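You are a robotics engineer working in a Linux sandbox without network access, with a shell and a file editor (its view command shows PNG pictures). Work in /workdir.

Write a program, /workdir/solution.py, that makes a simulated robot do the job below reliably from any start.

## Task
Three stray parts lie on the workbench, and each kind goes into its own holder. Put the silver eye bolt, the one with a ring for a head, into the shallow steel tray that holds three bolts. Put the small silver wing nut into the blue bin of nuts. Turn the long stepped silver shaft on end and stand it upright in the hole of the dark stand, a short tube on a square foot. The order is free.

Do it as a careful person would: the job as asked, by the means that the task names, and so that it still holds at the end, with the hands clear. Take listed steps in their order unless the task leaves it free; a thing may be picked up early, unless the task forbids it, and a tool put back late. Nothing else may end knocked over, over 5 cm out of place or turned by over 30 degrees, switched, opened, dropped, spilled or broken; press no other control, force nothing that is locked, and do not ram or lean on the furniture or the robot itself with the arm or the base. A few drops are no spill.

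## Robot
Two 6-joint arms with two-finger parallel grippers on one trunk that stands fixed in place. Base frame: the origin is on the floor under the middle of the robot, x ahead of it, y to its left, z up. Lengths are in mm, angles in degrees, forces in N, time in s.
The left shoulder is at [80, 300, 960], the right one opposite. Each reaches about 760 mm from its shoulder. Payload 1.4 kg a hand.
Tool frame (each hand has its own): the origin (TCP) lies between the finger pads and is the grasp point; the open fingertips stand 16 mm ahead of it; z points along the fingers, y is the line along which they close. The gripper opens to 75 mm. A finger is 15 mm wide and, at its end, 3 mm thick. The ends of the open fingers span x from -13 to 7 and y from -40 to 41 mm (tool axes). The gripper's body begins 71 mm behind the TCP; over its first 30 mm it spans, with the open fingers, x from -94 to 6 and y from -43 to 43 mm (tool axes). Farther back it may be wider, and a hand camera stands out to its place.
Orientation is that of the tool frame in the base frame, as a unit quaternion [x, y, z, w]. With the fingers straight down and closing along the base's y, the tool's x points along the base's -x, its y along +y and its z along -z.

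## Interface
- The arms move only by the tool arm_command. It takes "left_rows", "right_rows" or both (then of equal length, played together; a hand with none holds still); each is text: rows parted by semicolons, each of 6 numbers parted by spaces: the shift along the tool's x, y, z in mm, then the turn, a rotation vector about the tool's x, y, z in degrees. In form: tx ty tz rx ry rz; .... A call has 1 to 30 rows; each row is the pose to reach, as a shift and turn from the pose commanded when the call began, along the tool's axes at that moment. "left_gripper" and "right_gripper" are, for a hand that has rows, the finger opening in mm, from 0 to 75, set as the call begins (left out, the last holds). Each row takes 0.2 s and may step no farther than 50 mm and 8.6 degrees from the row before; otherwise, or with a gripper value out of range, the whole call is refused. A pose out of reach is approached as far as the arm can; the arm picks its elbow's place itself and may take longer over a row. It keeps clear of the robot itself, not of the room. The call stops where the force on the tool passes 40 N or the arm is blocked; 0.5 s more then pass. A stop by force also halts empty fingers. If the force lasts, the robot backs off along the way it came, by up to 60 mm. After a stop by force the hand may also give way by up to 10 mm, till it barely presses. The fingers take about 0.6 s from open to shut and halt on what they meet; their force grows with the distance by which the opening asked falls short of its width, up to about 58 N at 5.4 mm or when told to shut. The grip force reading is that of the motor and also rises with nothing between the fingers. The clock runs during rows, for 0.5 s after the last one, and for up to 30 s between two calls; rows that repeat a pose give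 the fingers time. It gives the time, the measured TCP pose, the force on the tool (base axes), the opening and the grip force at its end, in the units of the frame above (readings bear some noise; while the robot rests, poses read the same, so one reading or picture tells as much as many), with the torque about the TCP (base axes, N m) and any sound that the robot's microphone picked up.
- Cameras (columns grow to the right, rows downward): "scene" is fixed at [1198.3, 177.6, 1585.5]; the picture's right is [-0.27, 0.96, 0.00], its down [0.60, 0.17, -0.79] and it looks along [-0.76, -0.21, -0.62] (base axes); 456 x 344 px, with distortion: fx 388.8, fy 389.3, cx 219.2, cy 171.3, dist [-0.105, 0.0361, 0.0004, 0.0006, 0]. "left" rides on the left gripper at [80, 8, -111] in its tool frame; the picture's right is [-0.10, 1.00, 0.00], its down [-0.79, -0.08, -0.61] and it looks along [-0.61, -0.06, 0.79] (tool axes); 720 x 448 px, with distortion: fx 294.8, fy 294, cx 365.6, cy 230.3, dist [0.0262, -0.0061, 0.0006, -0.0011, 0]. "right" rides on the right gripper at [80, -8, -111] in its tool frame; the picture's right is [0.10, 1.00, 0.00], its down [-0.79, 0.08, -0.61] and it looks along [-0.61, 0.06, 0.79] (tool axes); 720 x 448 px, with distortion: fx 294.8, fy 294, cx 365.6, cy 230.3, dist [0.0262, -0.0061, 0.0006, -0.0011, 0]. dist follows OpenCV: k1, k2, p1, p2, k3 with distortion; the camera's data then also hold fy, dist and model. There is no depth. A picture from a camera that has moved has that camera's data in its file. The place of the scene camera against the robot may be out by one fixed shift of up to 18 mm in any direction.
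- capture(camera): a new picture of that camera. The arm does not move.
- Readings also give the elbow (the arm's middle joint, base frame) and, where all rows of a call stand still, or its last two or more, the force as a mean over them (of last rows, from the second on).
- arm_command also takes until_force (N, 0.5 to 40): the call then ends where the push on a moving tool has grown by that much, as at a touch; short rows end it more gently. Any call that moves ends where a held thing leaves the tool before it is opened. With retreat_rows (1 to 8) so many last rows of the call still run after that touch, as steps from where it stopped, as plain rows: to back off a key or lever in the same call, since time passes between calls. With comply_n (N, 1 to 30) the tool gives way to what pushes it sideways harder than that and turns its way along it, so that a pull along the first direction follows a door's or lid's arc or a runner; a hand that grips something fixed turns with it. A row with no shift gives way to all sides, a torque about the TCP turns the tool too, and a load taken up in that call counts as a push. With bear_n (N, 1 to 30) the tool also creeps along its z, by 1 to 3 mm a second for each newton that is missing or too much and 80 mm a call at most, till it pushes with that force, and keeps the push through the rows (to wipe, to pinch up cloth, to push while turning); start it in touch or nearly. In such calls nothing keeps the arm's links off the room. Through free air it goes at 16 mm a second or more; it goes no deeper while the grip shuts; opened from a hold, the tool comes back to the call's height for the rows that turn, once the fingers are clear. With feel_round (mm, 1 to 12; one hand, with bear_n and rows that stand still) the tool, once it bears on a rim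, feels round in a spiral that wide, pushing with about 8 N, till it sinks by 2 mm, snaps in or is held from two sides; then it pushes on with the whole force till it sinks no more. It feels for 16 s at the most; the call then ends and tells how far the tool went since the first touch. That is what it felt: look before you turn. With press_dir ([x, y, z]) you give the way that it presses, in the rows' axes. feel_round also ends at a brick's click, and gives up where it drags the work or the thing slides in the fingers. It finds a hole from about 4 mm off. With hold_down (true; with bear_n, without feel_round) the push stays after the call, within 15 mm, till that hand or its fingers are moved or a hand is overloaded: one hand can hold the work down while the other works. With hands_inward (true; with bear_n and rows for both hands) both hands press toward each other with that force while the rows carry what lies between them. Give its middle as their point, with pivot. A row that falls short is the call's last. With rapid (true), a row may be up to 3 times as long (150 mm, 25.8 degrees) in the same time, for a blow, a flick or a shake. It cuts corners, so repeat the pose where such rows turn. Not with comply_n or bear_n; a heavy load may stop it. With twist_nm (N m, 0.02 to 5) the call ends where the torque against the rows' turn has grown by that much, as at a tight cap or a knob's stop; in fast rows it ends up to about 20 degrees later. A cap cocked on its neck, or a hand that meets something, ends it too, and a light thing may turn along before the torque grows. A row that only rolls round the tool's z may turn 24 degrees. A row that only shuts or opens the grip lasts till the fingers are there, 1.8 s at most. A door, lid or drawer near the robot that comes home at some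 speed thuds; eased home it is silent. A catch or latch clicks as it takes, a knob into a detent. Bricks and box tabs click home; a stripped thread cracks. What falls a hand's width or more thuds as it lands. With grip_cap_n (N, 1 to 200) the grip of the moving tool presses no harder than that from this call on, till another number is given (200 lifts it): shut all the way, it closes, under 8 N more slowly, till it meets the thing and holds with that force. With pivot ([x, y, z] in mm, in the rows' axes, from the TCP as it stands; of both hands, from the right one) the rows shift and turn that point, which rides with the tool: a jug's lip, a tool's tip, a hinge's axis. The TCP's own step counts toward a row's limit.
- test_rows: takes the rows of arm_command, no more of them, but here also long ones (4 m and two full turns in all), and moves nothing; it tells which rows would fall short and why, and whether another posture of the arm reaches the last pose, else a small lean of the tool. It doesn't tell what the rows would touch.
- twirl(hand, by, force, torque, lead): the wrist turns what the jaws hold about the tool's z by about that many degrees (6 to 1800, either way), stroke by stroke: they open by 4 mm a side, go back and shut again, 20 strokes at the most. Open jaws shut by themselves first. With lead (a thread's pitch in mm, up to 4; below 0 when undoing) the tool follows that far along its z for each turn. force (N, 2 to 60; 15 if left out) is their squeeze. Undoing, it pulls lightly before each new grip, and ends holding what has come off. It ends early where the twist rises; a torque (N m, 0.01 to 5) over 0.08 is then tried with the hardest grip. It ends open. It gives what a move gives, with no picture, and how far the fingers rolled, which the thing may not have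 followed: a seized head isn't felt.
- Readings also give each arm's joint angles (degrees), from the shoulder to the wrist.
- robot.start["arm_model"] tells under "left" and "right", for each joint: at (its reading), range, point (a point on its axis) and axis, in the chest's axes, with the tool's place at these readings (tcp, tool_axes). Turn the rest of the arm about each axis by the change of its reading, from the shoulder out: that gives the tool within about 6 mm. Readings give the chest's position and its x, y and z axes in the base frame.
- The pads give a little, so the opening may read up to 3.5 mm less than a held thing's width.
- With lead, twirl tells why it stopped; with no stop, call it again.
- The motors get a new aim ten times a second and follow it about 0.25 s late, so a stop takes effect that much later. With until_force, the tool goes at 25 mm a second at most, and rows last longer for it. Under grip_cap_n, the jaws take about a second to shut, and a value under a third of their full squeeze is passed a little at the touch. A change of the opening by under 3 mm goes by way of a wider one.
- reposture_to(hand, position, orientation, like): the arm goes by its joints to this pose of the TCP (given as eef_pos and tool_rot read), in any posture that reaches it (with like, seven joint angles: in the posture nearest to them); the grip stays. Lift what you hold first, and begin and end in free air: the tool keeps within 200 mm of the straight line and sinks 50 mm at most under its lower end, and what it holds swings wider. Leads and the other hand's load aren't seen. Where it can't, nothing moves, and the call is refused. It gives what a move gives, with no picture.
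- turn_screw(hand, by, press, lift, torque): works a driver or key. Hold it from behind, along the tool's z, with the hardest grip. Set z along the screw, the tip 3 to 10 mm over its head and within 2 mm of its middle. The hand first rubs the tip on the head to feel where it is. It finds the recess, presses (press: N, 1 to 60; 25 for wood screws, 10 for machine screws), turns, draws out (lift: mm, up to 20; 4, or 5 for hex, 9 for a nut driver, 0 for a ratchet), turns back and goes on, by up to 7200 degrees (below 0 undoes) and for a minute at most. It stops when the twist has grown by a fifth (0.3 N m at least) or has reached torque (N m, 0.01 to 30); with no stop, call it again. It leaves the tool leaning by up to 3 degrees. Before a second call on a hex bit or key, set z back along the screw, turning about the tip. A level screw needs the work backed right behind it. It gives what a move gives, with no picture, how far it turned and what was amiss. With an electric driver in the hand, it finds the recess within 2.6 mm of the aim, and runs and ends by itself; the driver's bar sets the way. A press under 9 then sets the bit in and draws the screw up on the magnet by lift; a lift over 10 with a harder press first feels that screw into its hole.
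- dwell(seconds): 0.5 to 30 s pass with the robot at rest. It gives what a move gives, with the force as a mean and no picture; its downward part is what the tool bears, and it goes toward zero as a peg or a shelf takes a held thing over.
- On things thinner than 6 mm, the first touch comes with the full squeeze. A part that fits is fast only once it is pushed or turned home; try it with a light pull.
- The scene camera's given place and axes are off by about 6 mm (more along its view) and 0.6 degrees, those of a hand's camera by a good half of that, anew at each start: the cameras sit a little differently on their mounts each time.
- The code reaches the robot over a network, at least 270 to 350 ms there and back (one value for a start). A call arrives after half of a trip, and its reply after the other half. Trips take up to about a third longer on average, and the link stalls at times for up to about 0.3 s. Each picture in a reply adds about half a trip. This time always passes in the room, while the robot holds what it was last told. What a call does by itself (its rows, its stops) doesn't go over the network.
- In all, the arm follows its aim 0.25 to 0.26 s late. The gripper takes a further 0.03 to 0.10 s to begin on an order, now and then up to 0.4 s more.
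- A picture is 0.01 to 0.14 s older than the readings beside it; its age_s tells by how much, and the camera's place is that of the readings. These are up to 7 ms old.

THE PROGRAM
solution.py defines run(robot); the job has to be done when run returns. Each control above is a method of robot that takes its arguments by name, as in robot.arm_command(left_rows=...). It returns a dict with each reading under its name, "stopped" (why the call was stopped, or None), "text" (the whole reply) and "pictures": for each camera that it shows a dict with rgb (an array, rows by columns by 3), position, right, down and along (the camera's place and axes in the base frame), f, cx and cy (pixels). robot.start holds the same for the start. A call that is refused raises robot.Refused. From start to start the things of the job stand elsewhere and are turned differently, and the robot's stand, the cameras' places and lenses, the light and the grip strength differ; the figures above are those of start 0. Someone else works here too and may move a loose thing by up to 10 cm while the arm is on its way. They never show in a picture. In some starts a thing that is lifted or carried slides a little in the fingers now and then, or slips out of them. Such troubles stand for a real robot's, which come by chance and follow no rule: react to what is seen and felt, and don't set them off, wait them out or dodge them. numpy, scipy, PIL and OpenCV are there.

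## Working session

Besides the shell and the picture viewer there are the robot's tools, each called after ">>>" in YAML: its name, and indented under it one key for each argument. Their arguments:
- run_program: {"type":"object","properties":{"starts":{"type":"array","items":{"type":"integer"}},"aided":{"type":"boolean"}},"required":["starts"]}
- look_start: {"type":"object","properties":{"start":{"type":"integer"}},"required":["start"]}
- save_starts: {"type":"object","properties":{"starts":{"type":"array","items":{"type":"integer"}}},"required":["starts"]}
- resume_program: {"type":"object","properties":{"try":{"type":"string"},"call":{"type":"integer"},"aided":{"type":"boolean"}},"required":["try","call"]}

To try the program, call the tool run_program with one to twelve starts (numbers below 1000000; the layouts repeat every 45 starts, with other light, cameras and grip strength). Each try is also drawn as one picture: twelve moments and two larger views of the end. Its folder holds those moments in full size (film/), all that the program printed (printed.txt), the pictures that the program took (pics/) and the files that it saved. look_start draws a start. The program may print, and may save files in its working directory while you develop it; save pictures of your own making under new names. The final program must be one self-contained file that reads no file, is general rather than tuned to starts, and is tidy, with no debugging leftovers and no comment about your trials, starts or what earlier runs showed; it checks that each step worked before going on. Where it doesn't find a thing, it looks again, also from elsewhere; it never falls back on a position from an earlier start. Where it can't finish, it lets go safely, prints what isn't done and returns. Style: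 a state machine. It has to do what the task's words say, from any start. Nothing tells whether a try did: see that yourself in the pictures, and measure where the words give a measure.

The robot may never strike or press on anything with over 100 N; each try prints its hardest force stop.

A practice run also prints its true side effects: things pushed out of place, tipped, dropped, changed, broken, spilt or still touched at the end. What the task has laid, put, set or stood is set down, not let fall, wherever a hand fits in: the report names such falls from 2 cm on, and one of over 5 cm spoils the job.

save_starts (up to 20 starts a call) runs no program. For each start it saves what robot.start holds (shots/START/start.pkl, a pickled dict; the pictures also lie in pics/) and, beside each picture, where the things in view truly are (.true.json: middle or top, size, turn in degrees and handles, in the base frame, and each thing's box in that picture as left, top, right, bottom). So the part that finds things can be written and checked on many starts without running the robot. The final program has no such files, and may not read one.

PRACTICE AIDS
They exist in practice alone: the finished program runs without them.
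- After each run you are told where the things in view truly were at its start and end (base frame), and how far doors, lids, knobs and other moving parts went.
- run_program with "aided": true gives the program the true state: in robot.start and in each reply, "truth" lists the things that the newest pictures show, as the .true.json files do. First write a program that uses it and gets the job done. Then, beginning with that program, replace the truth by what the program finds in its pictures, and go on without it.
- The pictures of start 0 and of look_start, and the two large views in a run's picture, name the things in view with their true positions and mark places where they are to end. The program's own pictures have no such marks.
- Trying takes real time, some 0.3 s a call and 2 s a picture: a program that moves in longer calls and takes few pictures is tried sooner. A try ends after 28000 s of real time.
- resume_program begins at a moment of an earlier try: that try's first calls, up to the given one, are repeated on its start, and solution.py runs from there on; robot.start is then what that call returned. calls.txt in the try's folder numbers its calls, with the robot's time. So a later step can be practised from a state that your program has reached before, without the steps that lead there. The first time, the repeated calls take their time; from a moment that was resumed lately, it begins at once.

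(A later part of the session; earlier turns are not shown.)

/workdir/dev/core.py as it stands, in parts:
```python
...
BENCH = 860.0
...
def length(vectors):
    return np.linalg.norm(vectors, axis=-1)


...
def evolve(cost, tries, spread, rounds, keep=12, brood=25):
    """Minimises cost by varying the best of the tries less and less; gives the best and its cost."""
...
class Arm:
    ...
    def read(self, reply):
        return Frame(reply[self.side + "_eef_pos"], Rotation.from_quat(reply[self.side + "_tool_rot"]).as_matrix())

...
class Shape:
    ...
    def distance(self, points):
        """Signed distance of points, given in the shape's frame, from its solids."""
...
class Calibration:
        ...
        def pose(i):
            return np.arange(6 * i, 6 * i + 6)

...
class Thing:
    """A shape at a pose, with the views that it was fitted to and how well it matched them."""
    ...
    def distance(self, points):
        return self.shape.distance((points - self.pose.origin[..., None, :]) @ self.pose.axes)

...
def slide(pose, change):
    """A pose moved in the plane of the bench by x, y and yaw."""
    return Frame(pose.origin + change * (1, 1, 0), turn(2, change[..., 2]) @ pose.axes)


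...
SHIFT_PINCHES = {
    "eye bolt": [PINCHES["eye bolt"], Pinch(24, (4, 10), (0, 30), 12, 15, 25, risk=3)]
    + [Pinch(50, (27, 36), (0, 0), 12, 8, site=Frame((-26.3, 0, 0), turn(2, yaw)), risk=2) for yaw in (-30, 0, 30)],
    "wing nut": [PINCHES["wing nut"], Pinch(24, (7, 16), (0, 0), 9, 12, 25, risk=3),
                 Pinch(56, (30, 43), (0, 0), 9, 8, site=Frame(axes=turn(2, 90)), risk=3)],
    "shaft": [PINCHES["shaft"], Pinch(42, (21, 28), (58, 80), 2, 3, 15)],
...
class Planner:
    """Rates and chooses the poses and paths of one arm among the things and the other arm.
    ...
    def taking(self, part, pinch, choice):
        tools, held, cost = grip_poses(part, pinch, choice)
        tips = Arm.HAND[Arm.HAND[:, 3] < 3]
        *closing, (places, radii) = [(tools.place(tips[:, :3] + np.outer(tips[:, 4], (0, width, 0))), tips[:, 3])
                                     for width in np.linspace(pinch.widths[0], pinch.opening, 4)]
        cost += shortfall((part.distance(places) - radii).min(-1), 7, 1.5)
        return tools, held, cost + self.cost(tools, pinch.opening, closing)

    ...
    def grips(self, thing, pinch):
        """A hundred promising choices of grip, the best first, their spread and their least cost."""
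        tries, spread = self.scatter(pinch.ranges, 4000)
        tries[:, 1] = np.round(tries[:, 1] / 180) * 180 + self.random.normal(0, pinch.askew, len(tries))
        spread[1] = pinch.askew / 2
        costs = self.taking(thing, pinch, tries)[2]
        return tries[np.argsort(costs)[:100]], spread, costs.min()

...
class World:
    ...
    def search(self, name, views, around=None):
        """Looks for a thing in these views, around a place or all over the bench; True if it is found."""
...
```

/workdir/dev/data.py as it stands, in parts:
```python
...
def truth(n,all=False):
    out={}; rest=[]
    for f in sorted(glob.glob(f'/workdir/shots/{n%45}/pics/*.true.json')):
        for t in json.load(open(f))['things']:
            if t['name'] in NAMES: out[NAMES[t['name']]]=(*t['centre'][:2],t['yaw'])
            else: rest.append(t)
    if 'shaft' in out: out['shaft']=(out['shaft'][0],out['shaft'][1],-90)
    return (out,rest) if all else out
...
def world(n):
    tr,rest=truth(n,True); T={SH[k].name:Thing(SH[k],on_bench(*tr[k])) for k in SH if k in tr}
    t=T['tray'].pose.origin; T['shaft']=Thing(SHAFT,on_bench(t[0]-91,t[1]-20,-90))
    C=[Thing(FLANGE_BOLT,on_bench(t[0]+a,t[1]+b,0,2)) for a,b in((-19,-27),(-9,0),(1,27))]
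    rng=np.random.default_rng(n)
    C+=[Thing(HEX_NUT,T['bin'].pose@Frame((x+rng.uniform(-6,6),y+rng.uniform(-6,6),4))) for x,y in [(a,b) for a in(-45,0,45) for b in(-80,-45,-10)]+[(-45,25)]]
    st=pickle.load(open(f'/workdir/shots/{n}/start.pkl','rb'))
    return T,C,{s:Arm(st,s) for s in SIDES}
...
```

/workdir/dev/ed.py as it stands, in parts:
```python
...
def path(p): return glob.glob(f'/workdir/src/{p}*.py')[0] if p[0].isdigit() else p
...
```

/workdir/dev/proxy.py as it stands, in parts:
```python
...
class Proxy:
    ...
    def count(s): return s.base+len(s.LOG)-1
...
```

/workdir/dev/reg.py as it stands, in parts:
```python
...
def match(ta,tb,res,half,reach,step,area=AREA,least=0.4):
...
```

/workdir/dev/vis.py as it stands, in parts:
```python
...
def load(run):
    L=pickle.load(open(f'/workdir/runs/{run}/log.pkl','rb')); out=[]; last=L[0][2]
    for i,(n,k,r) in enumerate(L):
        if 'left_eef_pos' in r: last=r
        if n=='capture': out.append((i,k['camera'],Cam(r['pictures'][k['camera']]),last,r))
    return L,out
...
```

```bash
cd /workdir && dev/lg 031_start44 | grep -v '> route' | sed -n '/STATE choose/,$p' | grep -E '^>|\|bolt' | grep -v -E 'unmoved|near|touch' | head -70
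```

```text
> STATE choose None
> STATE plan eye bolt
> direct left [16.8 36.6 46.4 0. 0. 39. -6.7 72.6 30.2 -33.8 -27.4] 10.52
> shift left 0.84 left [0. 7.3 46.8 0. 0. -49.7 -41. 50.9] 7.12
> STATE approach eye bolt
> confirm eye bolt <629.9 57.9 864 y-102 m0.47 v5> <630.6 59.4 864 y-103 m0.32 v1> 1.85
> STATE grasp eye bolt
#33 l n 5 {'g': 0.0} pos [632.5, 87.6, 873.6] w 0.1 35.5 |bolt 710 -29 864 y31 t0
> width 0.10
> STATE look_for eye bolt
> peek left [566.7 16.2 1012.5] 1.28
> peek right [626.7 3.1 1009.1] 2.83
> found <703.2 -33.7 864 y30 m0.38 v2> 0.65 <703.0 -33.8 864 y30 m0.38 v2> 0.45
> search eye bolt <703.2 -33.7 864 y30 m0.38 v2>
> STATE plan eye bolt
> direct left None inf
> shift left 0.92 left None inf
> shift right 7.90 left None inf
> STATE choose eye bolt
> STATE plan wing nut
> direct right [0. -20.5 35.8 0. 0. -31.5 81.5 58.9 -5.2 -13. -13.5] 1.08
> STATE approach wing nut
> confirm wing nut <506.0 45.7 867 y107 m0.30 v5> <507.0 44.4 867 y108 m0.38 v1> 1.80
> STATE grasp wing nut
> width 12.90
> STATE lift wing nut
> STATE carry wing nut
> place [-24.1 80.7 60.5 -1.2 -8.8 -18.6] 0.12
> STATE lay wing nut
> place [-13.4 79.8 56.2 2. -5.7 -20.2] 0.11
> drop 3.23
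> STATE check_box wing nut
> peek right [504.7 -297.3 971.8] 1.06
> lies in [532.7 -276.6 874.2] <530.6 -277.2 871 y-121 m0.29 v1> <572.9 -197.5 871 y-95 m0.24 v1> <640.1 -216.0 871 y-161 m0.20 v1> <637.4 -214.0 870 y115 m0.33 v1>
> STATE choose wing nut
> STATE plan shaft
> direct left None inf
> shift left 0.00 left [67.8 -0.8 22.8 3.4 0. -9.6 -81.7 -1. ] 2.21
> STATE approach shaft
> confirm shaft <530.2 176.7 876 y-90 m0.34 v5> <532.3 176.8 876 y-92 m0.27 v1> 4.02
> STATE grasp shaft
> width 24.70
> STATE drag shaft
> drag [1.2 -7.8 -4.2 -1.4 0. -0.3]
> drag [0.5 -6.5 -3.8 -1.7 -0.2 -0.7]
> drag [1.3 -1.5 -4.1 -1.8 -0.2 -0.5]
> STATE let_lie shaft
> peek left [464.5 38.6 1004.8] 1.90
> lies <519.9 96.7 876 y-91 m0.29 v3>
> STATE plan shaft
> direct left [2.9 180.2 -7.3 0.9 1.2 163.6 -2.3 -3.6] 0.03
> STATE approach shaft
> confirm shaft <520.1 96.7 876 y-91 m0.29 v3> <522.0 97.0 876 y-89 m0.32 v1> 4.23
> STATE grasp shaft
> width 32.00
> STATE lift shaft
> STATE raise_shaft shaft
> stand [163.4 -5.8 -2.6] 0.00
> STATE sight shaft
> peek right [605.3 -25.4 962.1] 1.34
> peek right [543.3 23. 958.5] 2.40
> confirm stand <724.7 77.0 860 y77 m0.47 v5> <725.2 77.1 860 y76 m0.43 v1> 1.40
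> confirm stand <725.0 76.9 860 y77 m0.47 v5> <725.6 77.2 860 y77 m0.41 v1> 1.16
> held 0.19/30 0.22/5 0.27/-8 0.28/-8 0.27/-8 0.14/-17 0.16/-34 0.16/-34 0.09/-60 0.18/30 0.22/5 0.27/-8 0.28/-8 0.31/-7 0.15/-17 0.16/-34 0.16/-34 0.09/-60
> hanging 0.31 [-2.5 0.3 -6.8 0.3 0.6 -0. ]
> stand [162.5 -7.8 -7. ] 0.00
> STATE align shaft
> over [-0.8 0.2 1.2 -0.1 -0.1 -0.1] 0.27 [0.2 -1.7 1.5 0.1 0.1 0. ]
> foot [0.5 -1.7 48.4]
> over [-0.4 -0.1 3.2 -0.1 -0.2 -0. ] 0.26 [-0. -0.2 -0.9 0. 0. -0. ]
```

```bash
cd /workdir && dev/lg 031_start91 | grep -v '> route' | sed -n '/STATE plan wing/,/STATE plan shaft/p' | grep -E '^>|\|nut|\|bin' | grep -v -E 'unmoved' | head -90
```

```text
> STATE plan wing nut
> direct right [0. -37.6 50.1 0. 0. -3.7 70.1 2.5 40.3 1.2 -0.5] 6.49
> STATE approach wing nut
> confirm wing nut <593.1 -114.9 867 y16 m0.32 v5> <592.7 -114.9 867 y11 m0.34 v1> 1.87
> STATE grasp wing nut
#55 r n 2 {'g': 44.0} cpu 2.1 pos [536.4, -92.5, 935.9] w 44.0 0.0 |nut 644 -140 870 y10 t0
> near [-0.6 0.5 2. -0. 0.1 -0.1]
#62 r n 6 pos [587.0, -111.6, 875.4] w 44.1 0.1 |bin 605 -235 922 y-92 t0
> touch 2 1.39 [2. -2.9 -3.4 -0.1 0.1 -0.4]
> width 0.00
#65 r n 5 {'g': 44.0} pos [587.7, -112.3, 875.3] w 44.2 0.1 |bin 605 -236 922 y-92 t0
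#66 r n 10 pos [536.3, -92.9, 922.4] w 44.2 0.0 |bin 605 -237 922 y-92 t0
> STATE look_for wing nut
> peek right [535.7 -92.5 991.2] 0.83
> peek right [566.5 -50.8 1024.1] 4.82
> found <643.5 -140.2 867 y20 m0.28 v3> 0.78 <643.7 -140.1 867 y162 m0.27 v3> 0.78
> search wing nut <643.5 -140.2 867 y20 m0.28 v3>
> STATE plan wing nut
> direct left None inf
> shift right 0.11 right [0. -18.6 40.1 -23.1 0. -56. 66.1 0.6] 32.85
> shift left 15.70 right [0. -18.6 40.2 -23. 0. -80.7 110. -8.2] 34.12
> STATE choose wing nut
> STATE plan shaft
> STATE plan wing nut
> direct left None inf
> shift right 0.11 right [0. -18.7 40. -22.9 0. -64.1 80.4 -2.1] 32.85
> shift left 15.70 right [0. -18.6 40. -23. 0. -86.3 63.1 -23.6] 33.94
> STATE approach wing nut
#177 r n 19 {'g': 75.0} pos [595.3, -122.0, 948.0] w 75.0 0.1 |bin 606 -237 922 y-92 t0
> confirm wing nut <643.6 -140.1 867 y20 m0.29 v3> <643.7 -139.7 867 y16 m0.32 v1> 1.56
> STATE grasp wing nut
> near [-0.3 0.5 0.4 -0.2 0. 0.1]
> touch 2 -0.79 [0.2 0.7 -1.2 0.1 0.3 -0.1]
#184 r n 5 {'g': 0.0} pos [638.8, -139.4, 876.2] w 0.0 37.5 |nut 647 -154 870 y15 t0
> width 0.00
#185 r n 5 {'g': 4.0} pos [639.2, -142.0, 880.5] w 3.6 0.1 |nut 648 -160 870 y14 t0 |bin 606 -238 922 y-92 t0
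#187 r n 10 pos [598.8, -120.5, 931.0] w 24.1 0.1 |nut 647 -160 870 y14 t0
> STATE look_for wing nut
> peek right [588. -102.1 1026.3] 0.68
> peek right [601.7 -108.2 1028.2] 5.30
> found
> search wing nut None
> peek right [495.5 -106.6 962.5] 8.45
> found
> search wing nut None
> found <893.0 356.9 867 y123 m0.16 v5> 0.49 <791.1 66.0 867 y151 m0.13 v6> 0.50
> search wing nut None
> STATE check_box wing nut
> peek right [584.5 -217.3 1004.3] 1.91
> lies in [643.7 -139.9 867. ] <584.6 -291.7 871 y-2 m0.22 v1> <500.5 -189.8 871 y-74 m0.20 v1> <498.9 -243.9 871 y-72 m0.19 v1> <499.7 -217.1 871 y-72 m0.17 v1>
> peek right [643. -225.3 1008.1] 3.23
> lies in [643.7 -139.9 867. ] <584.6 -291.8 871 y-2 m0.22 v1> <498.9 -243.8 871 y-72 m0.19 v1> <505.5 -195.7 871 y-85 m0.18 v2> <499.2 -222.5 871 y-73 m0.17 v1>
> peek right [607.7 -123.4 989.2] 6.35
> lies in [643.7 -139.9 867. ] <552.4 -294.7 871 y13 m0.26 v1> <584.5 -291.6 871 y-2 m0.23 v1> <498.9 -243.8 871 y-72 m0.18 v1> <499.5 -217.7 871 y-73 m0.18 v1>
> peek right [433.3 -104. 954.1] 11.30
> peek right [647.5 -247.1 1029.2] 13.80
> found <670.3 -142.9 867 y55 m0.04 v4> 0.48
> search wing nut None
> peek left [627.9 -66.9 976.2] 15.88
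> found <650.2 -145.9 866 y22 m0.10 v5> 0.47
> search wing nut None
> found <893.3 357.0 867 y122 m0.16 v5> 0.48 <883.5 370.5 866 y-69 m0.18 v5> 0.39
> search wing nut None
> STATE choose wing nut
> STATE finish None
```

```bash
cd /workdir && dev/lg 031_start44 | grep -v '> route' | sed -n '/STATE approach eye/,/STATE look_for/p' | head -40; ls runs/031_start44/pics | head -40 | tr '\n' ' '; grep -h -E '^> (shift|width)' runs/02[1-9]*/calls.log runs/031*/calls.log | grep -E 'width' | awk '{printf "%d\n",$3}' | sort -n | uniq -c | tr '\n' ';'
```

```text
> STATE approach eye bolt
#24 l n 14 {'g': 75.0} cpu 26.5 pos [615.7, 111.3, 937.8] w 74.9 0.2
#25 capture left
> confirm eye bolt <629.9 57.9 864 y-102 m0.47 v5> <630.6 59.4 864 y-103 m0.32 v1> 1.85
> STATE grasp eye bolt
#26 l n 2 {'g': 50.0} cpu 1.6 pos [618.8, 110.1, 939.0] w 50.0 0.0
#27 l n 5 pos [625.1, 99.7, 908.5] w 50.0 0.0
#28 l n 3 pos [627.0, 91.5, 891.7] w 50.0 0.0
#29 l n 2 pos [628.8, 90.8, 889.0] w 50.0 0.1
#30 l n 2 pos [628.9, 90.9, 889.5] w 50.0 0.1
#31 l n 2 pos [628.9, 91.4, 889.1] w 50.0 0.1
> near [-1.1 0.5 0.3 0.1 0.3 0. ]
#32 l n 5 pos [630.0, 87.8, 873.4] w 50.0 0.1
> touch 2 -1.07 [0.5 -1.7 -0.9 0.2 0.2 0. ]
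#33 l n 5 {'g': 0.0} pos [632.5, 87.6, 873.6] w 0.1 35.5 |bolt 710 -29 864 y31 t0
> width 0.10
#34 l n 5 {'g': 4.1} pos [630.5, 87.2, 873.5] w 4.1 0.8
#35 l n 5 {'g': 50.0} pos [635.0, 87.8, 873.8] w 49.6 0.0
#36 l n 10 pos [619.2, 107.6, 918.5] w 49.6 0.1
> STATE look_for eye bolt
000_left.json 000_left.png 000_right.json 000_right.png 000_scene.json 000_scene.png 006_left.json 006_left.png 009_left.json 009_left.png 012_left.json 012_left.png 015_left.json 015_left.png 019_right.json 019_right.png 022_right.json 022_right.png 025_right.json 025_right.png 028_right.json 028_right.png 031_scene.json 031_scene.png 032_scene.json 032_scene.png 035_left.json 035_left.png 050_scene.json 050_scene.png 052_left.json 052_left.png 056_right.json 056_right.png 057_scene.json 057_scene.png 058_scene.json 058_scene.png 061_right.json 061_right.png      11 0;      6 2;      1 3;     62 6;      1 7;     48 11;     13 12;      7 13;     22 24;     40 25;      2 29;     11 30;     18 31;     48 32;      1 33;      3 36;
```

```bash
cd /workdir && python - <<'E'
import re,glob,os,numpy as np
# jumps of things between consecutive truth reports, with state context
for d in sorted(glob.glob('runs/02[1-9]*')+glob.glob('runs/031*')):
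    f=d+'/calls.log'
    if not os.path.exists(f): continue
    last={}; state=''; held=False
    for line in open(f):
        if line.startswith('> STATE'): state=line[8:].strip()
        for m in re.finditer(r'\|(\w+) (-?\d+) (-?\d+) (-?\d+) y(-?\d+) t(-?\d+)',line):
            v=np.array(m.groups()[1:],float); k=m[1]
            if k in last and np.hypot(*(v-last[k])[:2])>12 and abs(v[2]-last[k][2])<3 and state.split()[0] in('approach','grasp','plan','survey','carry','lay','raise_shaft','sight','align','insert','look_for') and v[2]<925 and not (state.split()[0] in('carry','raise_shaft') and k in('bolt','nut','shaft')):
                g=re.search(r"\{.*\}",line)
                print(d[5:],line.split()[0],state,k,last[k][[0,1,3]],'->',v[[0,1,3]],'d=%.0f'%np.hypot(*(v-last[k])[:2]),g[0] if g else '')
            last[k]=v
E
```

```text
021_start28 #31 grasp eye bolt bolt [520. 110.   0.] -> [526. 126. -36.] d=17 {'left_gripper': 0.0}
021_start35 #31 grasp eye bolt bolt [520. 110.   0.] -> [526. 124. -34.] d=15 {'left_gripper': 0.0}
021_start35 #48 approach wing nut nut [ 608.   70. -107.] -> [ 636.  108. -106.] d=47 {'right_gripper': 75.0}
021_start35 #49 approach wing nut nut [ 636.  108. -106.] -> [ 649.  126. -106.] d=22 
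021_start35 #50 approach wing nut nut [ 649.  126. -106.] -> [ 657.  137. -107.] d=14 
021_start36 #24 approach eye bolt bolt [586.  70. -85.] -> [601.   6. -79.] d=66 {'left_gripper': 75.0}
022_start11 #31 grasp eye bolt bolt [520.  60.   0.] -> [525.  74. -38.] d=15 {'left_gripper': 0.0}
022_start11 #169 grasp wing nut nut [537.  19. 173.] -> [578.  71. 165.] d=66 {}
022_start30 #31 grasp eye bolt bolt [570. 110.   0.] -> [576. 125. -36.] d=16 {'left_gripper': 0.0}
022_start38 #31 grasp eye bolt bolt [520.  60.   0.] -> [525.  77. -37.] d=18 {'left_gripper': 0.0}
022_start39 #27 grasp eye bolt bolt [ 594.   72. -100.] -> [633. -13. -84.] d=94 {}
023_start45 #27 grasp eye bolt bolt [588. 118. -73.] -> [576.  67. -85.] d=52 {}
023_start47 #36 grasp eye bolt bolt [520.  60.   0.] -> [526.  72. -36.] d=13 {'left_gripper': 0.0}
023_start50 #37 grasp eye bolt bolt [520.  60.   0.] -> [525.  73. -36.] d=14 {'left_gripper': 0.0}
023_start58 #24 approach eye bolt stand [666. 106.  90.] -> [726.  48. 100.] d=83 {'left_gripper': 75.0}
027_start152 #26 grasp eye bolt bolt [557.  63.  44.] -> [617.  54.  28.] d=61 {'left_gripper': 40.0}
027_start55 #31 grasp eye bolt bolt [520.  60.   0.] -> [524.  74. -36.] d=15 {'left_gripper': 0.0}
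027_start55 #48 approach wing nut nut [572.  -2.  -3.] -> [531. -51.   1.] d=64 {'right_gripper': 75.0}
027_start55 #49 approach wing nut nut [531. -51.   1.] -> [513. -72.   2.] d=28 
027_start64 #24 approach eye bolt bolt [594. 120. -73.] -> [581.  58. -77.] d=63 {'left_gripper': 75.0}
027_start73 #31 grasp eye bolt bolt [520. 110.   0.] -> [527. 124. -36.] d=16 {'left_gripper': 0.0}
028_start60 #65 lay eye bolt bolt [643. 135.  60.] -> [658. 151.  62.] d=22 {}
028_start65 #31 grasp eye bolt bolt [520. 110.   0.] -> [524. 123. -36.] d=14 {'left_gripper': 0.0}
028_start66 #31 grasp eye bolt bolt [520.  60.   0.] -> [526.  74. -35.] d=15 {'left_gripper': 0.0}
028_start70 #27 grasp eye bolt bolt [634.  29. -59.] -> [619.  90. -53.] d=63 {}
028_start71 #49 approach eye bolt stand [ 701.   70. -129.] -> [ 766.   73. -129.] d=65 {'left_gripper': 75.0}
029_start76 #27 grasp eye bolt bolt [494.  54. -87.] -> [543. -14. -74.] d=84 {}
029_start79 #27 grasp eye bolt bolt [588.  14. 126.] -> [646. -15. 128.] d=65 {}
029_start79 #55 grasp eye bolt bolt [653. -18. 128.] -> [665. -10. 159.] d=14 {'left_gripper': 0.0}
029_start80 #31 grasp eye bolt bolt [520. 110.   0.] -> [524. 123. -34.] d=14 {'left_gripper': 0.0}
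029_start82 #26 grasp eye bolt bolt [ 524.  -71. -156.] -> [ 531. -104. -160.] d=34 {'left_gripper': 40.0}
029_start82 #27 grasp eye bolt bolt [ 531. -104. -160.] -> [ 536. -122. -162.] d=19 {}
029_start83 #31 grasp eye bolt bolt [520.  60.   0.] -> [527.  76. -38.] d=17 {'left_gripper': 0.0}
029_start90 #59 grasp wing nut nut [577. -14.  73.] -> [589. -35. 160.] d=24 {'right_gripper': 0.0}
031_start44 #33 grasp eye bolt bolt [ 629.   51. -102.] -> [710. -29.  31.] d=114 {'left_gripper': 0.0}
031_start91 #55 grasp wing nut nut [ 593. -115.    8.] -> [ 644. -140.   10.] d=57 {'right_gripper': 44.0}
031_start91 #184 grasp wing nut nut [ 644. -140.   10.] -> [ 647. -154.   15.] d=14 {'right_gripper': 0.0}
```

```bash
cd /workdir && nproc && cat dev/py && cat > dev/moved.py <<'E'
from data import *
from multiprocessing import Pool
class Edge:
    def __init__(s,e): s.edge=e
    def margin(s,p): return p[...,0]-s.edge
def cases(n,count=6):
    T,C,arms=world(n); rng=np.random.default_rng(n); edge=T['tray'].pose.origin[0]-144; out=[]
    _,rest=truth(n,True)
    for name in ('eye bolt','wing nut'):
        k=0
        while k<count:
            a=rng.uniform(0,2*np.pi); d=rng.uniform(50,100); mv=np.array([d*np.cos(a),d*np.sin(a),rng.uniform(-16,16)])
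            P=T[name]; ok=True
            for s in (.25,.5,.75,1):
                t=Thing(P.shape,slide(P.pose,mv*s)); b,r=t.balls
                if min((o.distance(b)-r).min() for kk,o in T.items() if kk!=name)<5 or (b[:,0]-r).min()<edge+10: ok=False
            if ok: out.append((n,name,mv)); k+=1
    return out
def setup(c):
    n,name,mv=c; T,C,arms=world(n); T[name]=Thing(T[name].shape,slide(T[name].pose,mv)); edge=T['tray'].pose.origin[0]-144
    far=(np.array([[0,0,3000.]]),np.array([20.]))
    return T,{s:Planner(a,[t for k,t in T.items() if k!=name]+C,far,Edge(edge),BENCH) for s,a in arms.items()}
def best(c):
    T,PL=setup(c); part=T[c[1]]; res=[]
    for s,p in PL.items():
        for i,pinch in enumerate(SHIFT_PINCHES[c[1]]):
            g,sp,least=p.grips(part,pinch)
            if least<150:
                ch,least=evolve(lambda x:p.taking(part,pinch,x)[2],g,sp,5); res.append((least,s,i,ch))
            else: res.append((least,s,i,g[0]))
    r=min(res,key=lambda r:r[0]); b,rad=part.balls
    gaps={k:round(float((o.distance(b)-rad).min())) for k,o in T.items() if k!=c[1]}
    return c,r,part.centre,min(length((part.centre-p.arm.base)[:2]) for p in PL.values()),gaps
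if __name__=='__main__':
    cv2.setNumThreads(1)
    cs=[c for n in range(40) for c in cases(n,int(sys.argv[1]))]
    with Pool(os.cpu_count()) as P: R=P.map(best,cs,4)
    pickle.dump(R,open('/tmp/moved.pkl','wb'))
    for name in ('eye bolt','wing nut'):
        v=np.array([r[1][0] for r in R if r[0][1]==name]); print(name,len(v),[(t,round(float((v>t).mean()),3)) for t in (4,8,15,25,40)])
    for c,r,p,d,g in sorted(R,key=lambda r:-r[1][0]):
        if r[0]>15: print(c[0],c[1][:4],'%.0f'%r[0],r[1][0],r[2],r[3],p[:2],'d%.0f'%d,{k[:5]:v for k,v in g.items() if v<45})
E
time OMP_NUM_THREADS=1 OPENBLAS_NUM_THREADS=1 dev/py dev/moved.py 4
```

```text
2
#!/bin/bash
PYTHONPATH=/workdir/dev:$PYTHONPATH OMP_NUM_THREADS=1 OPENBLAS_NUM_THREADS=1 exec python "$@"
eye bolt 160 [(4, 0.125), (8, 0.013), (15, 0.013), (25, 0.0), (40, 0.0)]
wing nut 160 [(4, 0.312), (8, 0.131), (15, 0.056), (25, 0.025), (40, 0.006)]
19 wing 166 l 1 [  0.   -9.   48.5 -20.5   0. ] [736.5  84. ] d710 {}
21 wing 36 l 2 [ 0.  -7.4 52.1  0.   0. ] [695.3  24.4] d692 {}
29 wing 33 r 2 [ 0.   4.2 52.4  0.   0. ] [672.7 -66.2] d656 {'bin': 32}
23 wing 28 l 1 [  0.   -3.4  51.  -23.5   0. ] [713.3  72.4] d692 {'stand': 8}
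15 eye  24 r 1 [ 8.5 25.  47.3 28.5  0. ] [681.6 -99.1] d653 {'stand': 15}
11 wing 20 l 1 [  0.  193.8  40.8  11.7   0. ] [645.2 130.6] d609 {'tray': 12}
23 wing 20 l 1 [  0.  -13.5  50.4 -19.4   0. ] [713.5  91. ] d686 {'stand': 24}
1 wing 19 r 1 [  0.  -15.9  48.4 -16.1   0. ] [ 676.7 -135.6] d638 {'bin': 20}
16 wing 17 r 1 [ 0.  -4.1 51.4 14.   0. ] [711.1 -51.3] d697 {}
18 wing 17 l 1 [  0.  193.9  39.9  16.2   0. ] [662.4 120.4] d629 {'tray': 11}
23 eye  16 l 1 [  3.6 167.2  39.9 -29.    0. ] [640.4 -55.1] d630 {'bin': 7}
real	3m57.374s
user	7m37.126s
sys	0m8.261s
```

```bash
cd /workdir && ls runs/030_start43/pics/*.png | sed 's/.*\///; s/.png//' | tr '\n' ' '; echo; python - <<E
L=[l.split() for l in open('/workdir/runs/030_start43/calls.txt')]
s=''.join({'arm_command':'a','capture':'C','reposture_to':'p'}[l[3]] for l in L)
for i in range(0,len(s),100): print(i+1,s[i:i+100])
L=[l.split() for l in open('/workdir/runs/030_start44/calls.txt')]
s=''.join({'arm_command':'a','capture':'C','reposture_to':'p'}[l[3]] for l in L)
for i in range(0,len(s),100): print(i+1,s[i:i+100])
L=[l.split() for l in open('/workdir/runs/030_start91/calls.txt')]
s=''.join({'arm_command':'a','capture':'C','reposture_to':'p'}[l[3]] for l in L)
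for i in range(0,len(s),100): print(i+1,s[i:i+100])
E
dev/lg 031_start43 | grep -v '> route' | sed -n '/STATE raise_shaft/,$p' | grep -E '^>|\|sha|\|sta' | cut -c1-150 | grep -v -E '> (peek|held|confirm)' | tail -40
```

```text
000_left 000_right 000_scene 006_left 009_left 012_left 015_left 019_right 022_right 025_right 028_right 031_scene 032_scene 035_left 060_left 063_left 064_scene 065_scene 068_left 084_scene 086_left 089_left 090_scene 093_left 116_left 119_left 120_scene 121_scene 123_left 140_left 141_scene 158_left 159_scene 162_left 185_left 188_left 189_scene 190_scene 193_right 203_right 204_scene 215_right 216_scene 219_left 221_left 239_left 242_left 243_scene 244_scene 246_left 287_right 290_right 291_scene 295_right 297_right 298_scene 303_right 305_right 306_scene 312_right 314_right 315_scene 323_right 325_right 326_scene 347_right 349_right 350_scene 359_right 361_right 362_scene 367_right 369_right 370_scene 378_right 380_right 381_scene 406_right 408_right 409_scene 417_right 419_right 420_scene 423_right 425_right 426_scene 433_right 435_right 436_scene 462_right 464_right 465_scene 468_right 470_right 471_scene 494_right 496_right 497_scene 501_right 503_right 504_scene 529_right 531_right 532_scene 537_right 539_right 540_scene 545_right 547_right 548_scene 553_right 555_right 556_scene 616_left 618_left 619_scene 620_scene 622_left 661_right 663_right 664_scene 672_right 674_right 675_scene 678_right 680_right 681_scene 689_right 691_right 692_scene 695_right 697_right 698_scene 720_left 721_scene 
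1 aaaaCaCaCaCaaCaCaCaCaCCaCaaaaaaaaaaaaaaaaaaaCaCCCaCaaaaaaaaaaaaaCaCaCCaCaaaaaaaaaaaaaaaaaaaaCaCCCaCa
101 aaaaaaaaaaaaaCCaaaaaaaaaaaaaaaCCaCaaaaaaaaaaaaaaaaaaaaaCaCCCaaCaaaaaaaaCCaaaaaaaaaCCaaCaCaaaaaaaaaaa
201 aaaaaCaCCCaCaaaaaaaaapppppppppppppppppppppppppppppaCaCCppaCaCCpppaCaCCppppaCaCCppppppaCaCCappppppppp
301 pppppppppaCaCCpppppppaCaCCpppaCaCCppppppaCaCCappppppppppppppppppppppaCaCCppppppaCaCCpaCaCCpppppaCaCC
401 apppppppppppppppppppppppaCaCCpaCaCCappppppppppppppppppppaCaCCppaCaCCappppppppppppppppppppppaCaCCpppa
501 CaCCpppaCaCCpppaCaCCapppppppppppppppppppppppppppppppppppppppppppppaaaaaaaaaaaaCaCCCaCaaaaaaaaaappppp
601 pppppppppppppppppppppaCaCCppppppaCaCCpaCaCCppppppaCaCCpaCaCCapppppppppppppaaaaaaaCCa
1 aaaaCaCaCaCaaCaCaCaCaCCaCaaaaaaaaaaaaaaaaaaaaaaCaCCCaaCaaaaaaaaaCaCaCCaCaaaaaaaaCCaaaaaaaaaaaaaaaCCa
101 aCaaaaaaaaCCaaaaaaaaaaaaCCaaCaaaaaaaaaaaaaaaaCaCCCaCaaaaaaaaapppppppppppppppppppppppppaCaaCCppppppaC
201 aaCCppppppaCaaCCapppppppppppppppppppppaCaaCCpppaCaaCCppppppaCaaCCppppaCaaCCappppppppppppppppppaCaaCC
301 paCaaCCappppppppppppppppppppaCaaCCppppaCaaCCppppppaCaaCCppppaCaaCCapppppppppppppppppppppaaaaaaaCCa
1 aaaaCaCaCaCaaCaCaCaCaCCaCaaaaaaaaCCaaaaaaaaaaaaaCCaaCaaaaaaaaaCCaaaaaaaaaaCCaaCaaaaaaaaaaaaaaaaCaCCC
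101 aCaaaaaaaaapppppppppppppppppppppppppppppaCaaCCpppaCaaCCppppppaCaaCCppppppaCaaCCppppaCaaCCapppppppppp
201 pppppppppaCaaCCppaCaaCCappppppppppppppppppppppaCaaCCppaCaaCCapppppppppppppppppppaCaaCCpppaCaaCCapppp
301 pppppppppaaaaaaaCCa
> hanging 0.30 [-1.6 -0.6 -6.4 0.9 0.3 -0. ]
> stand [172.3 -4.8 0.3] 0.18
> STATE align shaft
#195 p cpu 1.2 pos [772.2, 69.6, 1017.3] w 32.5 53.9 |shaft 776 66 1014 y-8 t0
#196 p pos [772.5, 71.1, 1013.7] w 32.5 53.6 |shaft 776 65 1010 y-8 t0
#197 p pos [772.6, 70.5, 1012.5] w 32.5 53.7 |shaft 776 65 1009 y-8 t0
#203 r n 30 pos [701.7, -49.3, 1118.8] w 74.7 0.0 |shaft 776 65 1010 y-8 t0
> over [-0.4 0.3 4.6 -0.1 -0.4 -0. ] 0.31 [-0.7 -0.1 2.7 -0.2 -0.2 -0. ]
> foot [-0.8 -0.7 46. ]
> STATE insert shaft
#209 p pos [772.0, 70.7, 1011.2] w 32.5 53.3 |shaft 776 65 1008 y-8 t0
#210 p pos [771.9, 70.7, 1008.3] w 32.5 53.1 |shaft 776 66 1005 y-8 t0
#211 p pos [771.0, 70.1, 1003.5] w 32.5 53.4 |shaft 775 66 1001 y-8 t1
> enter [-3.3 -0.4 36.8]
#212 p pos [773.8, 74.1, 992.1] w 32.5 53.2 |shaft 777 67 989 y-7 t1
#213 p pos [771.1, 69.2, 992.6] w 32.8 53.6 |shaft 776 66 988 y-8 t1
#214 p pos [772.5, 74.0, 991.6] w 32.8 53.6 |shaft 776 67 988 y-7 t1
#215 p pos [770.5, 69.8, 991.1] w 32.8 53.7 |shaft 775 66 987 y-8 t1
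#216 p pos [771.7, 71.8, 990.1] w 32.8 53.2 |shaft 775 67 987 y-8 t1
> tremble [-4.7 0.8 24.1]
#219 p pos [772.3, 71.0, 994.5] w 32.8 53.8 |shaft 776 66 991 y-8 t0
#220 p pos [772.4, 70.8, 994.3] w 32.8 53.7 |shaft 777 66 991 y-8 t1
#221 p pos [772.2, 70.6, 992.4] w 32.8 53.2 |shaft 777 66 989 y-8 t1
#222 p pos [772.1, 70.1, 990.7] w 32.8 53.0 |shaft 776 66 988 y-8 t1
#223 p pos [771.7, 70.6, 984.6] w 32.8 53.3 |shaft 776 66 981 y-8 t1
#224 p pos [772.3, 70.7, 985.1] w 32.8 53.5 |shaft 776 66 982 y-8 t1
#225 p pos [771.9, 71.5, 982.7] w 32.8 53.4 |shaft 776 66 979 y-8 t1
> down [-0.2 0.2 16.2]
#226 p pos [772.6, 72.1, 975.7] w 32.8 53.0 |shaft 776 66 973 y-8 t1
#227 p pos [771.8, 70.3, 969.4] w 32.8 53.4 |shaft 776 66 967 y-8 t1
> down [-0.3 -0.9 2.9]
#228 p pos [772.2, 70.6, 965.8] w 32.8 53.8 |shaft 776 66 963 y-8 t1
> down [0.3 -0.7 -0.6]
> STATE stand shaft
> borne [-1.3 -2. -5.4]
#231 l n 5 {'g': 75.0} pos [771.1, 69.6, 961.0] w 74.9 0.1 |shaft 777 65 963 y-8 t0
> STATE check_stand shaft
> standing 0.27 [1.7 -0.9 0.4 0. 0. -0. ]
> STATE choose shaft
> STATE finish None
```

```bash
cd /workdir && python - <<'E'
import re,glob,os,numpy as np
# per run: insertions, with planned seating and what happened
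for d in sorted(glob.glob('runs/02[5-9]*')+glob.glob('runs/031*')):
    f=d+'/calls.log'
    if not os.path.exists(f): continue
    L=open(f).read(); n=L.count('> STATE insert')
    if n>1:
        print(d[5:])
        for line in L.split('\n'):
            if re.match(r'> (stand|enter|tremble|down) ',line): print('   ',re.sub(r'\s+',' ',line[2:]),end=';' if not line.startswith('> stand') else ' |')
        print()
print(len(glob.glob('runs/02[5-9]*')))
E
```

```text
026_start17
    stand [169.7 10.9 13.9] 25.69 |    enter [-1.6 -0.1 49.8];    tremble [-2.3 -0.1 40.7];    enter [-0. 0.3 31.3];    down [ 1. 0.5 28.6];
027_start152
    stand [163.5 1.8 10.9] 15.14 |    stand [163.5 10.5 12.4] 20.02 |    enter [-0.1 0.6 51.5];    tremble [ 0.6 3.4 42.5];    enter [-2.4 1. 43. ];    tremble [-1.7 2.6 43.4];    enter [ 0.2 0.3 53.9];    tremble [-0.8 2.9 41.9];    enter [-0. 1.4 30. ];    down [ 1.1 0.7 32.9];    down [ 2.1 1.1 28.3];
027_start56
    stand [167.3 18.4 -4.3] 2.76 |    stand [167.8 14.2 0.5] 2.29 |    enter [-1.1 0. 47.7];    tremble [-1.3 2. 41.1];    enter [-1.3 0.2 44.5];    tremble [-2.9 1.4 34.2];    enter [-2.5 0.3 33.8];    tremble [-3.9 0.8 31.7];    down [ 0.3 0. 34. ];    down [ 1.1 -0.4 23.8];    down [ 0.6 -0.3 14.4];
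027_start59
    stand [164.2 5.8 -9.7] 0.80 |    stand [164.3 2.7 -11.1] 0.40 |    enter [-3. 1.1 41.1];    tremble [-3.9 2.9 38.7];    enter [-1.4 1.9 26. ];    down [ 1.2 -0.6 10. ];    down [ 1. -0.4 1.9];
028_start60
    stand [159.2 -11.3 -6.5] 0.00 |    stand [159.2 -5.5 -1.5] 0.00 |    enter [-1.6 1.2 38.4];    tremble [-2.5 0.2 38.3];    enter [-2.3 0.9 41.8];    tremble [-3.1 1.2 30.6];    down [ 0.5 -0.4 21. ];    down [ 0.9 -0.2 5.5];    down [ 0.9 -0.7 -0.3];
028_start61
    stand [168. -2.5 -0.8] 0.00 |    stand [167. -0.9 -6.9] 0.00 |    enter [-2.1 0.9 43.3];    tremble [-4.7 2.5 39.9];    enter [-1.6 0.3 36.9];    tremble [-5.4 1.3 17.8];    down [-1.2 0.4 8.5];    down [-1. 0.4 0. ];
028_start69
    stand [171.4 -7.9 -9.2] 0.02 |    stand [170.6 -13.1 -1. ] 0.01 |    enter [-2.2 1.8 39.1];    tremble [-1.2 4.6 38.8];    enter [-2.1 -0.6 33.2];    tremble [-4. -0.1 15.1];    down [-0.4 -1.4 6.2];    down [ 0.1 -1.1 -1.3];
028_start74
    stand [162. -9.5 -0.3] 0.00 |    stand [162.2 -10.2 -5.5] 0.00 |    enter [ 2.7 -0.7 37.3];    tremble [ 3.6 -0.5 37.9];    enter [-0.7 -0.2 38.2];    tremble [-1.7 -1. 25. ];    down [ 2.5 -1.5 12.3];    down [ 2.6 -1.4 2.1];    down [ 3.1 -2. 1.9];
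029_start71
    stand [165.5 -1.6 -3.7] 0.02 |    stand [165.7 -4. -7.5] 0.00 |    enter [ 0.7 -0.5 36.9];    tremble [ 4.8 0.2 37.9];    enter [-0.9 1.7 33.5];    tremble [-3.1 2.4 18.8];    down [2.2 0.2 6.3];    down [ 2.3 -0.1 -0.5];
029_start80
    stand [166.9 -1.1 -4.5] 0.00 |    stand [166.9 -6.9 -9. ] 0.00 |    enter [-2.6 -0.4 41.4];    tremble [-2.6 0.7 39.2];    enter [-2.9 0.2 39.7];    tremble [-2.9 0.5 36.7];    enter [-1.7 1.8 38. ];    tremble [-3.4 0.3 25. ];    down [ 0.6 -0.6 14.2];    down [ 1.5 -0.5 2.1];    down [ 1. -0.7 0.1];
029_start90
    stand [163.4 -0.7 -6.8] 0.00 |    stand [163.4 -11.2 -6.4] 0.00 |    enter [-0.8 -1.2 47.3];    tremble [-4.8 -0.2 40.1];    enter [-1.7 0.5 39.6];    tremble [-0.4 0.8 38.8];    enter [-2.3 0.4 37.5];    tremble [-3.4 -0.2 23.5];    down [ 0.3 -1. 11.8];    down [-0.3 -0.3 1. ];
34
```

```bash
cd /workdir && python - <<'E'
import re,glob,os,numpy as np
np.set_printoptions(precision=1,suppress=True)
rows=[]
def vec(s): return np.array(s[s.index('[')+1:s.index(']')].split(),float)
for d in sorted(glob.glob('runs/02[1-9]*')+glob.glob('runs/031*')):
    f=d+'/calls.log'
    if not os.path.exists(f): continue
    last={}; cur=None; foot=None; lean=0; side='l'
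    for line in open(f):
        for m in re.finditer(r'\|(\w+) (-?\d+) (-?\d+) (-?\d+) y(-?\d+) t(-?\d+)',line): last[m[1]]=np.array(m.groups()[1:],float)
        if line.startswith('> foot'): foot=vec(line); true=last.get('shaft',np.zeros(5))-last.get('stand',np.zeros(5))
        if line.startswith('> stand ['): lean=vec(line)[2]; head=vec(line)[0]
        if line.startswith('> STATE insert'): cur=dict(run=d[5:],foot=foot,lean=lean,true=true[:2],tilt=last.get('shaft',np.zeros(5))[4],ok=False,head=head,n=len([r for r in rows if r['run']==d[5:]])); rows.append(cur)
        if line.startswith('> enter'): cur['enter']=vec(line); cur['true2']=(last.get('shaft',np.zeros(5))-last.get('stand',np.zeros(5)))[:2]
        if line.startswith('> tremble'): cur['trem']=vec(line)
        if line.startswith('> down'): cur['ok']=True
def loc(r,v):
    a=np.radians(r['head']+180); return np.array([v[0]*np.cos(a)+v[1]*np.sin(a),-v[0]*np.sin(a)+v[1]*np.cos(a),*v[2:]])
rows=[r for r in rows if 'enter' in r and r['lean']<4]
for ok in (True,False):
    R=[r for r in rows if r['ok']==ok]; print('ok',ok,len(R))
    for k in ('foot','true','enter','true2','trem'):
        v=np.array([loc(r,r[k]) for r in R if k in r]); print('  ',k,len(v),v.mean(0),v.std(0))
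for r in rows:
    if not r['ok']: print(r['run'],r['n'],*[loc(r,r[k]) for k in ('foot','true','enter','true2','trem') if k in r],r['tilt'])
E
```

```text
ok True 55
   foot 55 [ 0.3 -0.1 48.1] [0.9 0.8 2.3]
   true 55 [-0.2 -0.2] [1.  1.1]
   enter 55 [-1.8 -0.  32.3] [1.  0.7 5.6]
   true2 55 [-1.  -0.1] [1.1 1. ]
   trem 27 [-3.7 -0.1 23. ] [1.5 0.7 5.8]
ok False 22
   foot 22 [-0.  -0.2 48.1] [1.4 0.8 1.6]
   true 22 [-0.5 -0.2] [1.4 0.9]
   enter 22 [-1.6 -0.2 41. ] [1.7 0.8 3.2]
   true2 22 [-1.6 -0. ] [1.8 1.1]
   trem 22 [-2.   0.7 38.8] [2.9 1.2 1.5]
021_start34 0 [ 0.4  0.  48. ] [-1.  -0.3] [-3.6 -0.5 42.5] [-2.9 -0.9] [-5.8  0.9 39.9] 1.0
022_start19 0 [-1.1  0.4 47. ] [-4.6 -2.1] [-4.3 -0.4 39.6] [-5.9 -1.6] [-4.4  0.4 38.5] 2.0
022_start37 0 [-1.7 -1.4 48.7] [-0.6 -1.3] [-2.4 -0.4 42.3] [-1.5 -1.6] [-4.2  1.6 39.5] 0.0
022_start39 0 [-0.6  0.7 48.8] [-0.4  0.9] [-1.9  0.6 45.6] [-1.3  0.6] [-3.   0.4 41.2] 1.0
023_start45 0 [ 0.8  0.5 48.2] [1.  0.3] [ 1.3 -2.1 39. ] [ 1.2 -0.7] [ 2.4 -0.9 39.2] 0.0
023_start45 1 [-0.7 -0.6 49.5] [-1.  -0.3] [-1.8  0.2 43.1] [-2.2  0.5] [-2.2  1.1 39.3] 0.0
023_start45 2 [ 1.5 -2.1 48.5] [ 0.3 -1. ] [ 0.7 -0.8 36.4] [0. 0.] [ 3.5 -1.2 36.9] 1.0
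023_start47 0 [-0.7  0.9 47.4] [0. 0.] [-2.3  0.3 38.1] [-1.  -0.2] [-4.6  1.2 38.9] 0.0
023_start49 0 [ 4.8 -0.5 46.9] [0. 0.] [-2.8  0.5 38.5] [-4.1 -0.3] [-3.6  1.3 40. ] 2.0
023_start49 1 [ 0.9 -0.4 49.6] [-2.9 -0.9] [-1.7 -1.6 40.3] [-4.8 -1.6] [-0.2  0.  39.6] 3.0
027_start56 0 [-0.5  0.7 50.8] [-1.2  0.8] [-1.1 -0.2 47.7] [-1.2  0.8] [-1.7  1.7 41.1] 0.0
027_start56 1 [-1.1  0.1 47.2] [-1.  -0.2] [-1.3 -0.1 44.5] [-2.  -0.4] [-3.1  0.8 34.2] 0.0
027_start59 0 [-1.8  0.4 44.5] [-1.5  1.7] [-3.2  0.2 41.1] [-1.8  2.6] [-4.5  1.7 38.7] 1.0
028_start60 0 [ 0.6 -0.6 45.6] [ 0.4 -0.9] [-1.9  0.6 38.4] [-1.9 -0.7] [-2.4 -0.7 38.3] 0.0
028_start61 0 [-0.6  0.5 48.7] [-0.2  1. ] [-2.2  0.4 43.3] [-1.2  0.7] [-5.1  1.4 39.9] 0.0
028_start69 0 [-0.4 -0.7 49.2] [-0.2  1. ] [-2.5  1.4 39.1] [-1.3  1.8] [-1.9  4.3 38.8] 0.0
028_start74 0 [ 1.3 -1.  48.3] [ 3.2 -0. ] [ 2.8  0.2 37.3] [2.9 0.9] [ 3.6  0.6 37.9] 2.0
029_start71 0 [ 0.6  0.8 47.5] [-0.7 -1.2] [ 0.8 -0.3 36.9] [0. 0.] [ 4.6  1.4 37.9] 1.0
029_start80 0 [-1.2 -1.4 47.9] [ 0.2 -1. ] [-2.4 -1.  41.4] [-1.  -0.2] [-2.7  0.1 39.2] 0.0
029_start80 1 [-0.6 -0.1 46.3] [0. 0.] [-2.9 -0.5 39.7] [-2.2  0.5] [-2.9 -0.2 36.7] 0.0
029_start90 0 [-0.4 -1.1 52.1] [ 0.3 -1. ] [-0.4 -1.4 47.3] [-0.7 -1.2] [-4.5 -1.6 40.1] 1.0
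029_start90 1 [-0.4 -0.1 47. ] [-1.  -0.3] [-1.8 -0.  39.6] [-2.2  0.4] [-0.6  0.7 38.8] 0.0
```

```bash
cd /workdir && python - <<E
import cv2,numpy as np,json
ims=[]
def crop(n,p=(776,66,935)):
    j=json.load(open(f'runs/030_start43/pics/{n}_right.json')); im=cv2.imread(f'runs/030_start43/pics/{n}_right.png')
    o=np.array(j['position']); z=np.array(p)-o; z/=np.linalg.norm(z); x=np.cross(z,(0,0,1)); x/=np.linalg.norm(x); y=np.cross(z,x)
    gx=(np.arange(240)-120)*.5; gy=(np.arange(440)-260)*.5
    P=np.array(p)+gx[None,:,None]*x+gy[:,None,None]*y-o
    c=P@np.array([j['right'],j['down'],j['along']]).T; u=c[...,:2]/c[...,2:]*j['f']+(j['cx'],j['cy'])
    r=cv2.remap(im,u.astype(np.float32),None,cv2.INTER_CUBIC); cv2.putText(r,str(n),(3,15),0,.5,(0,255,255),1); return r
A=[323,378,433,468,501,695]; B=[325,380,435,470,503,697]
cv2.imwrite('/tmp/m.png',np.vstack([np.hstack([crop(n) for n in L]) for L in (A,B)]))
E
```

```text
(no output)
```

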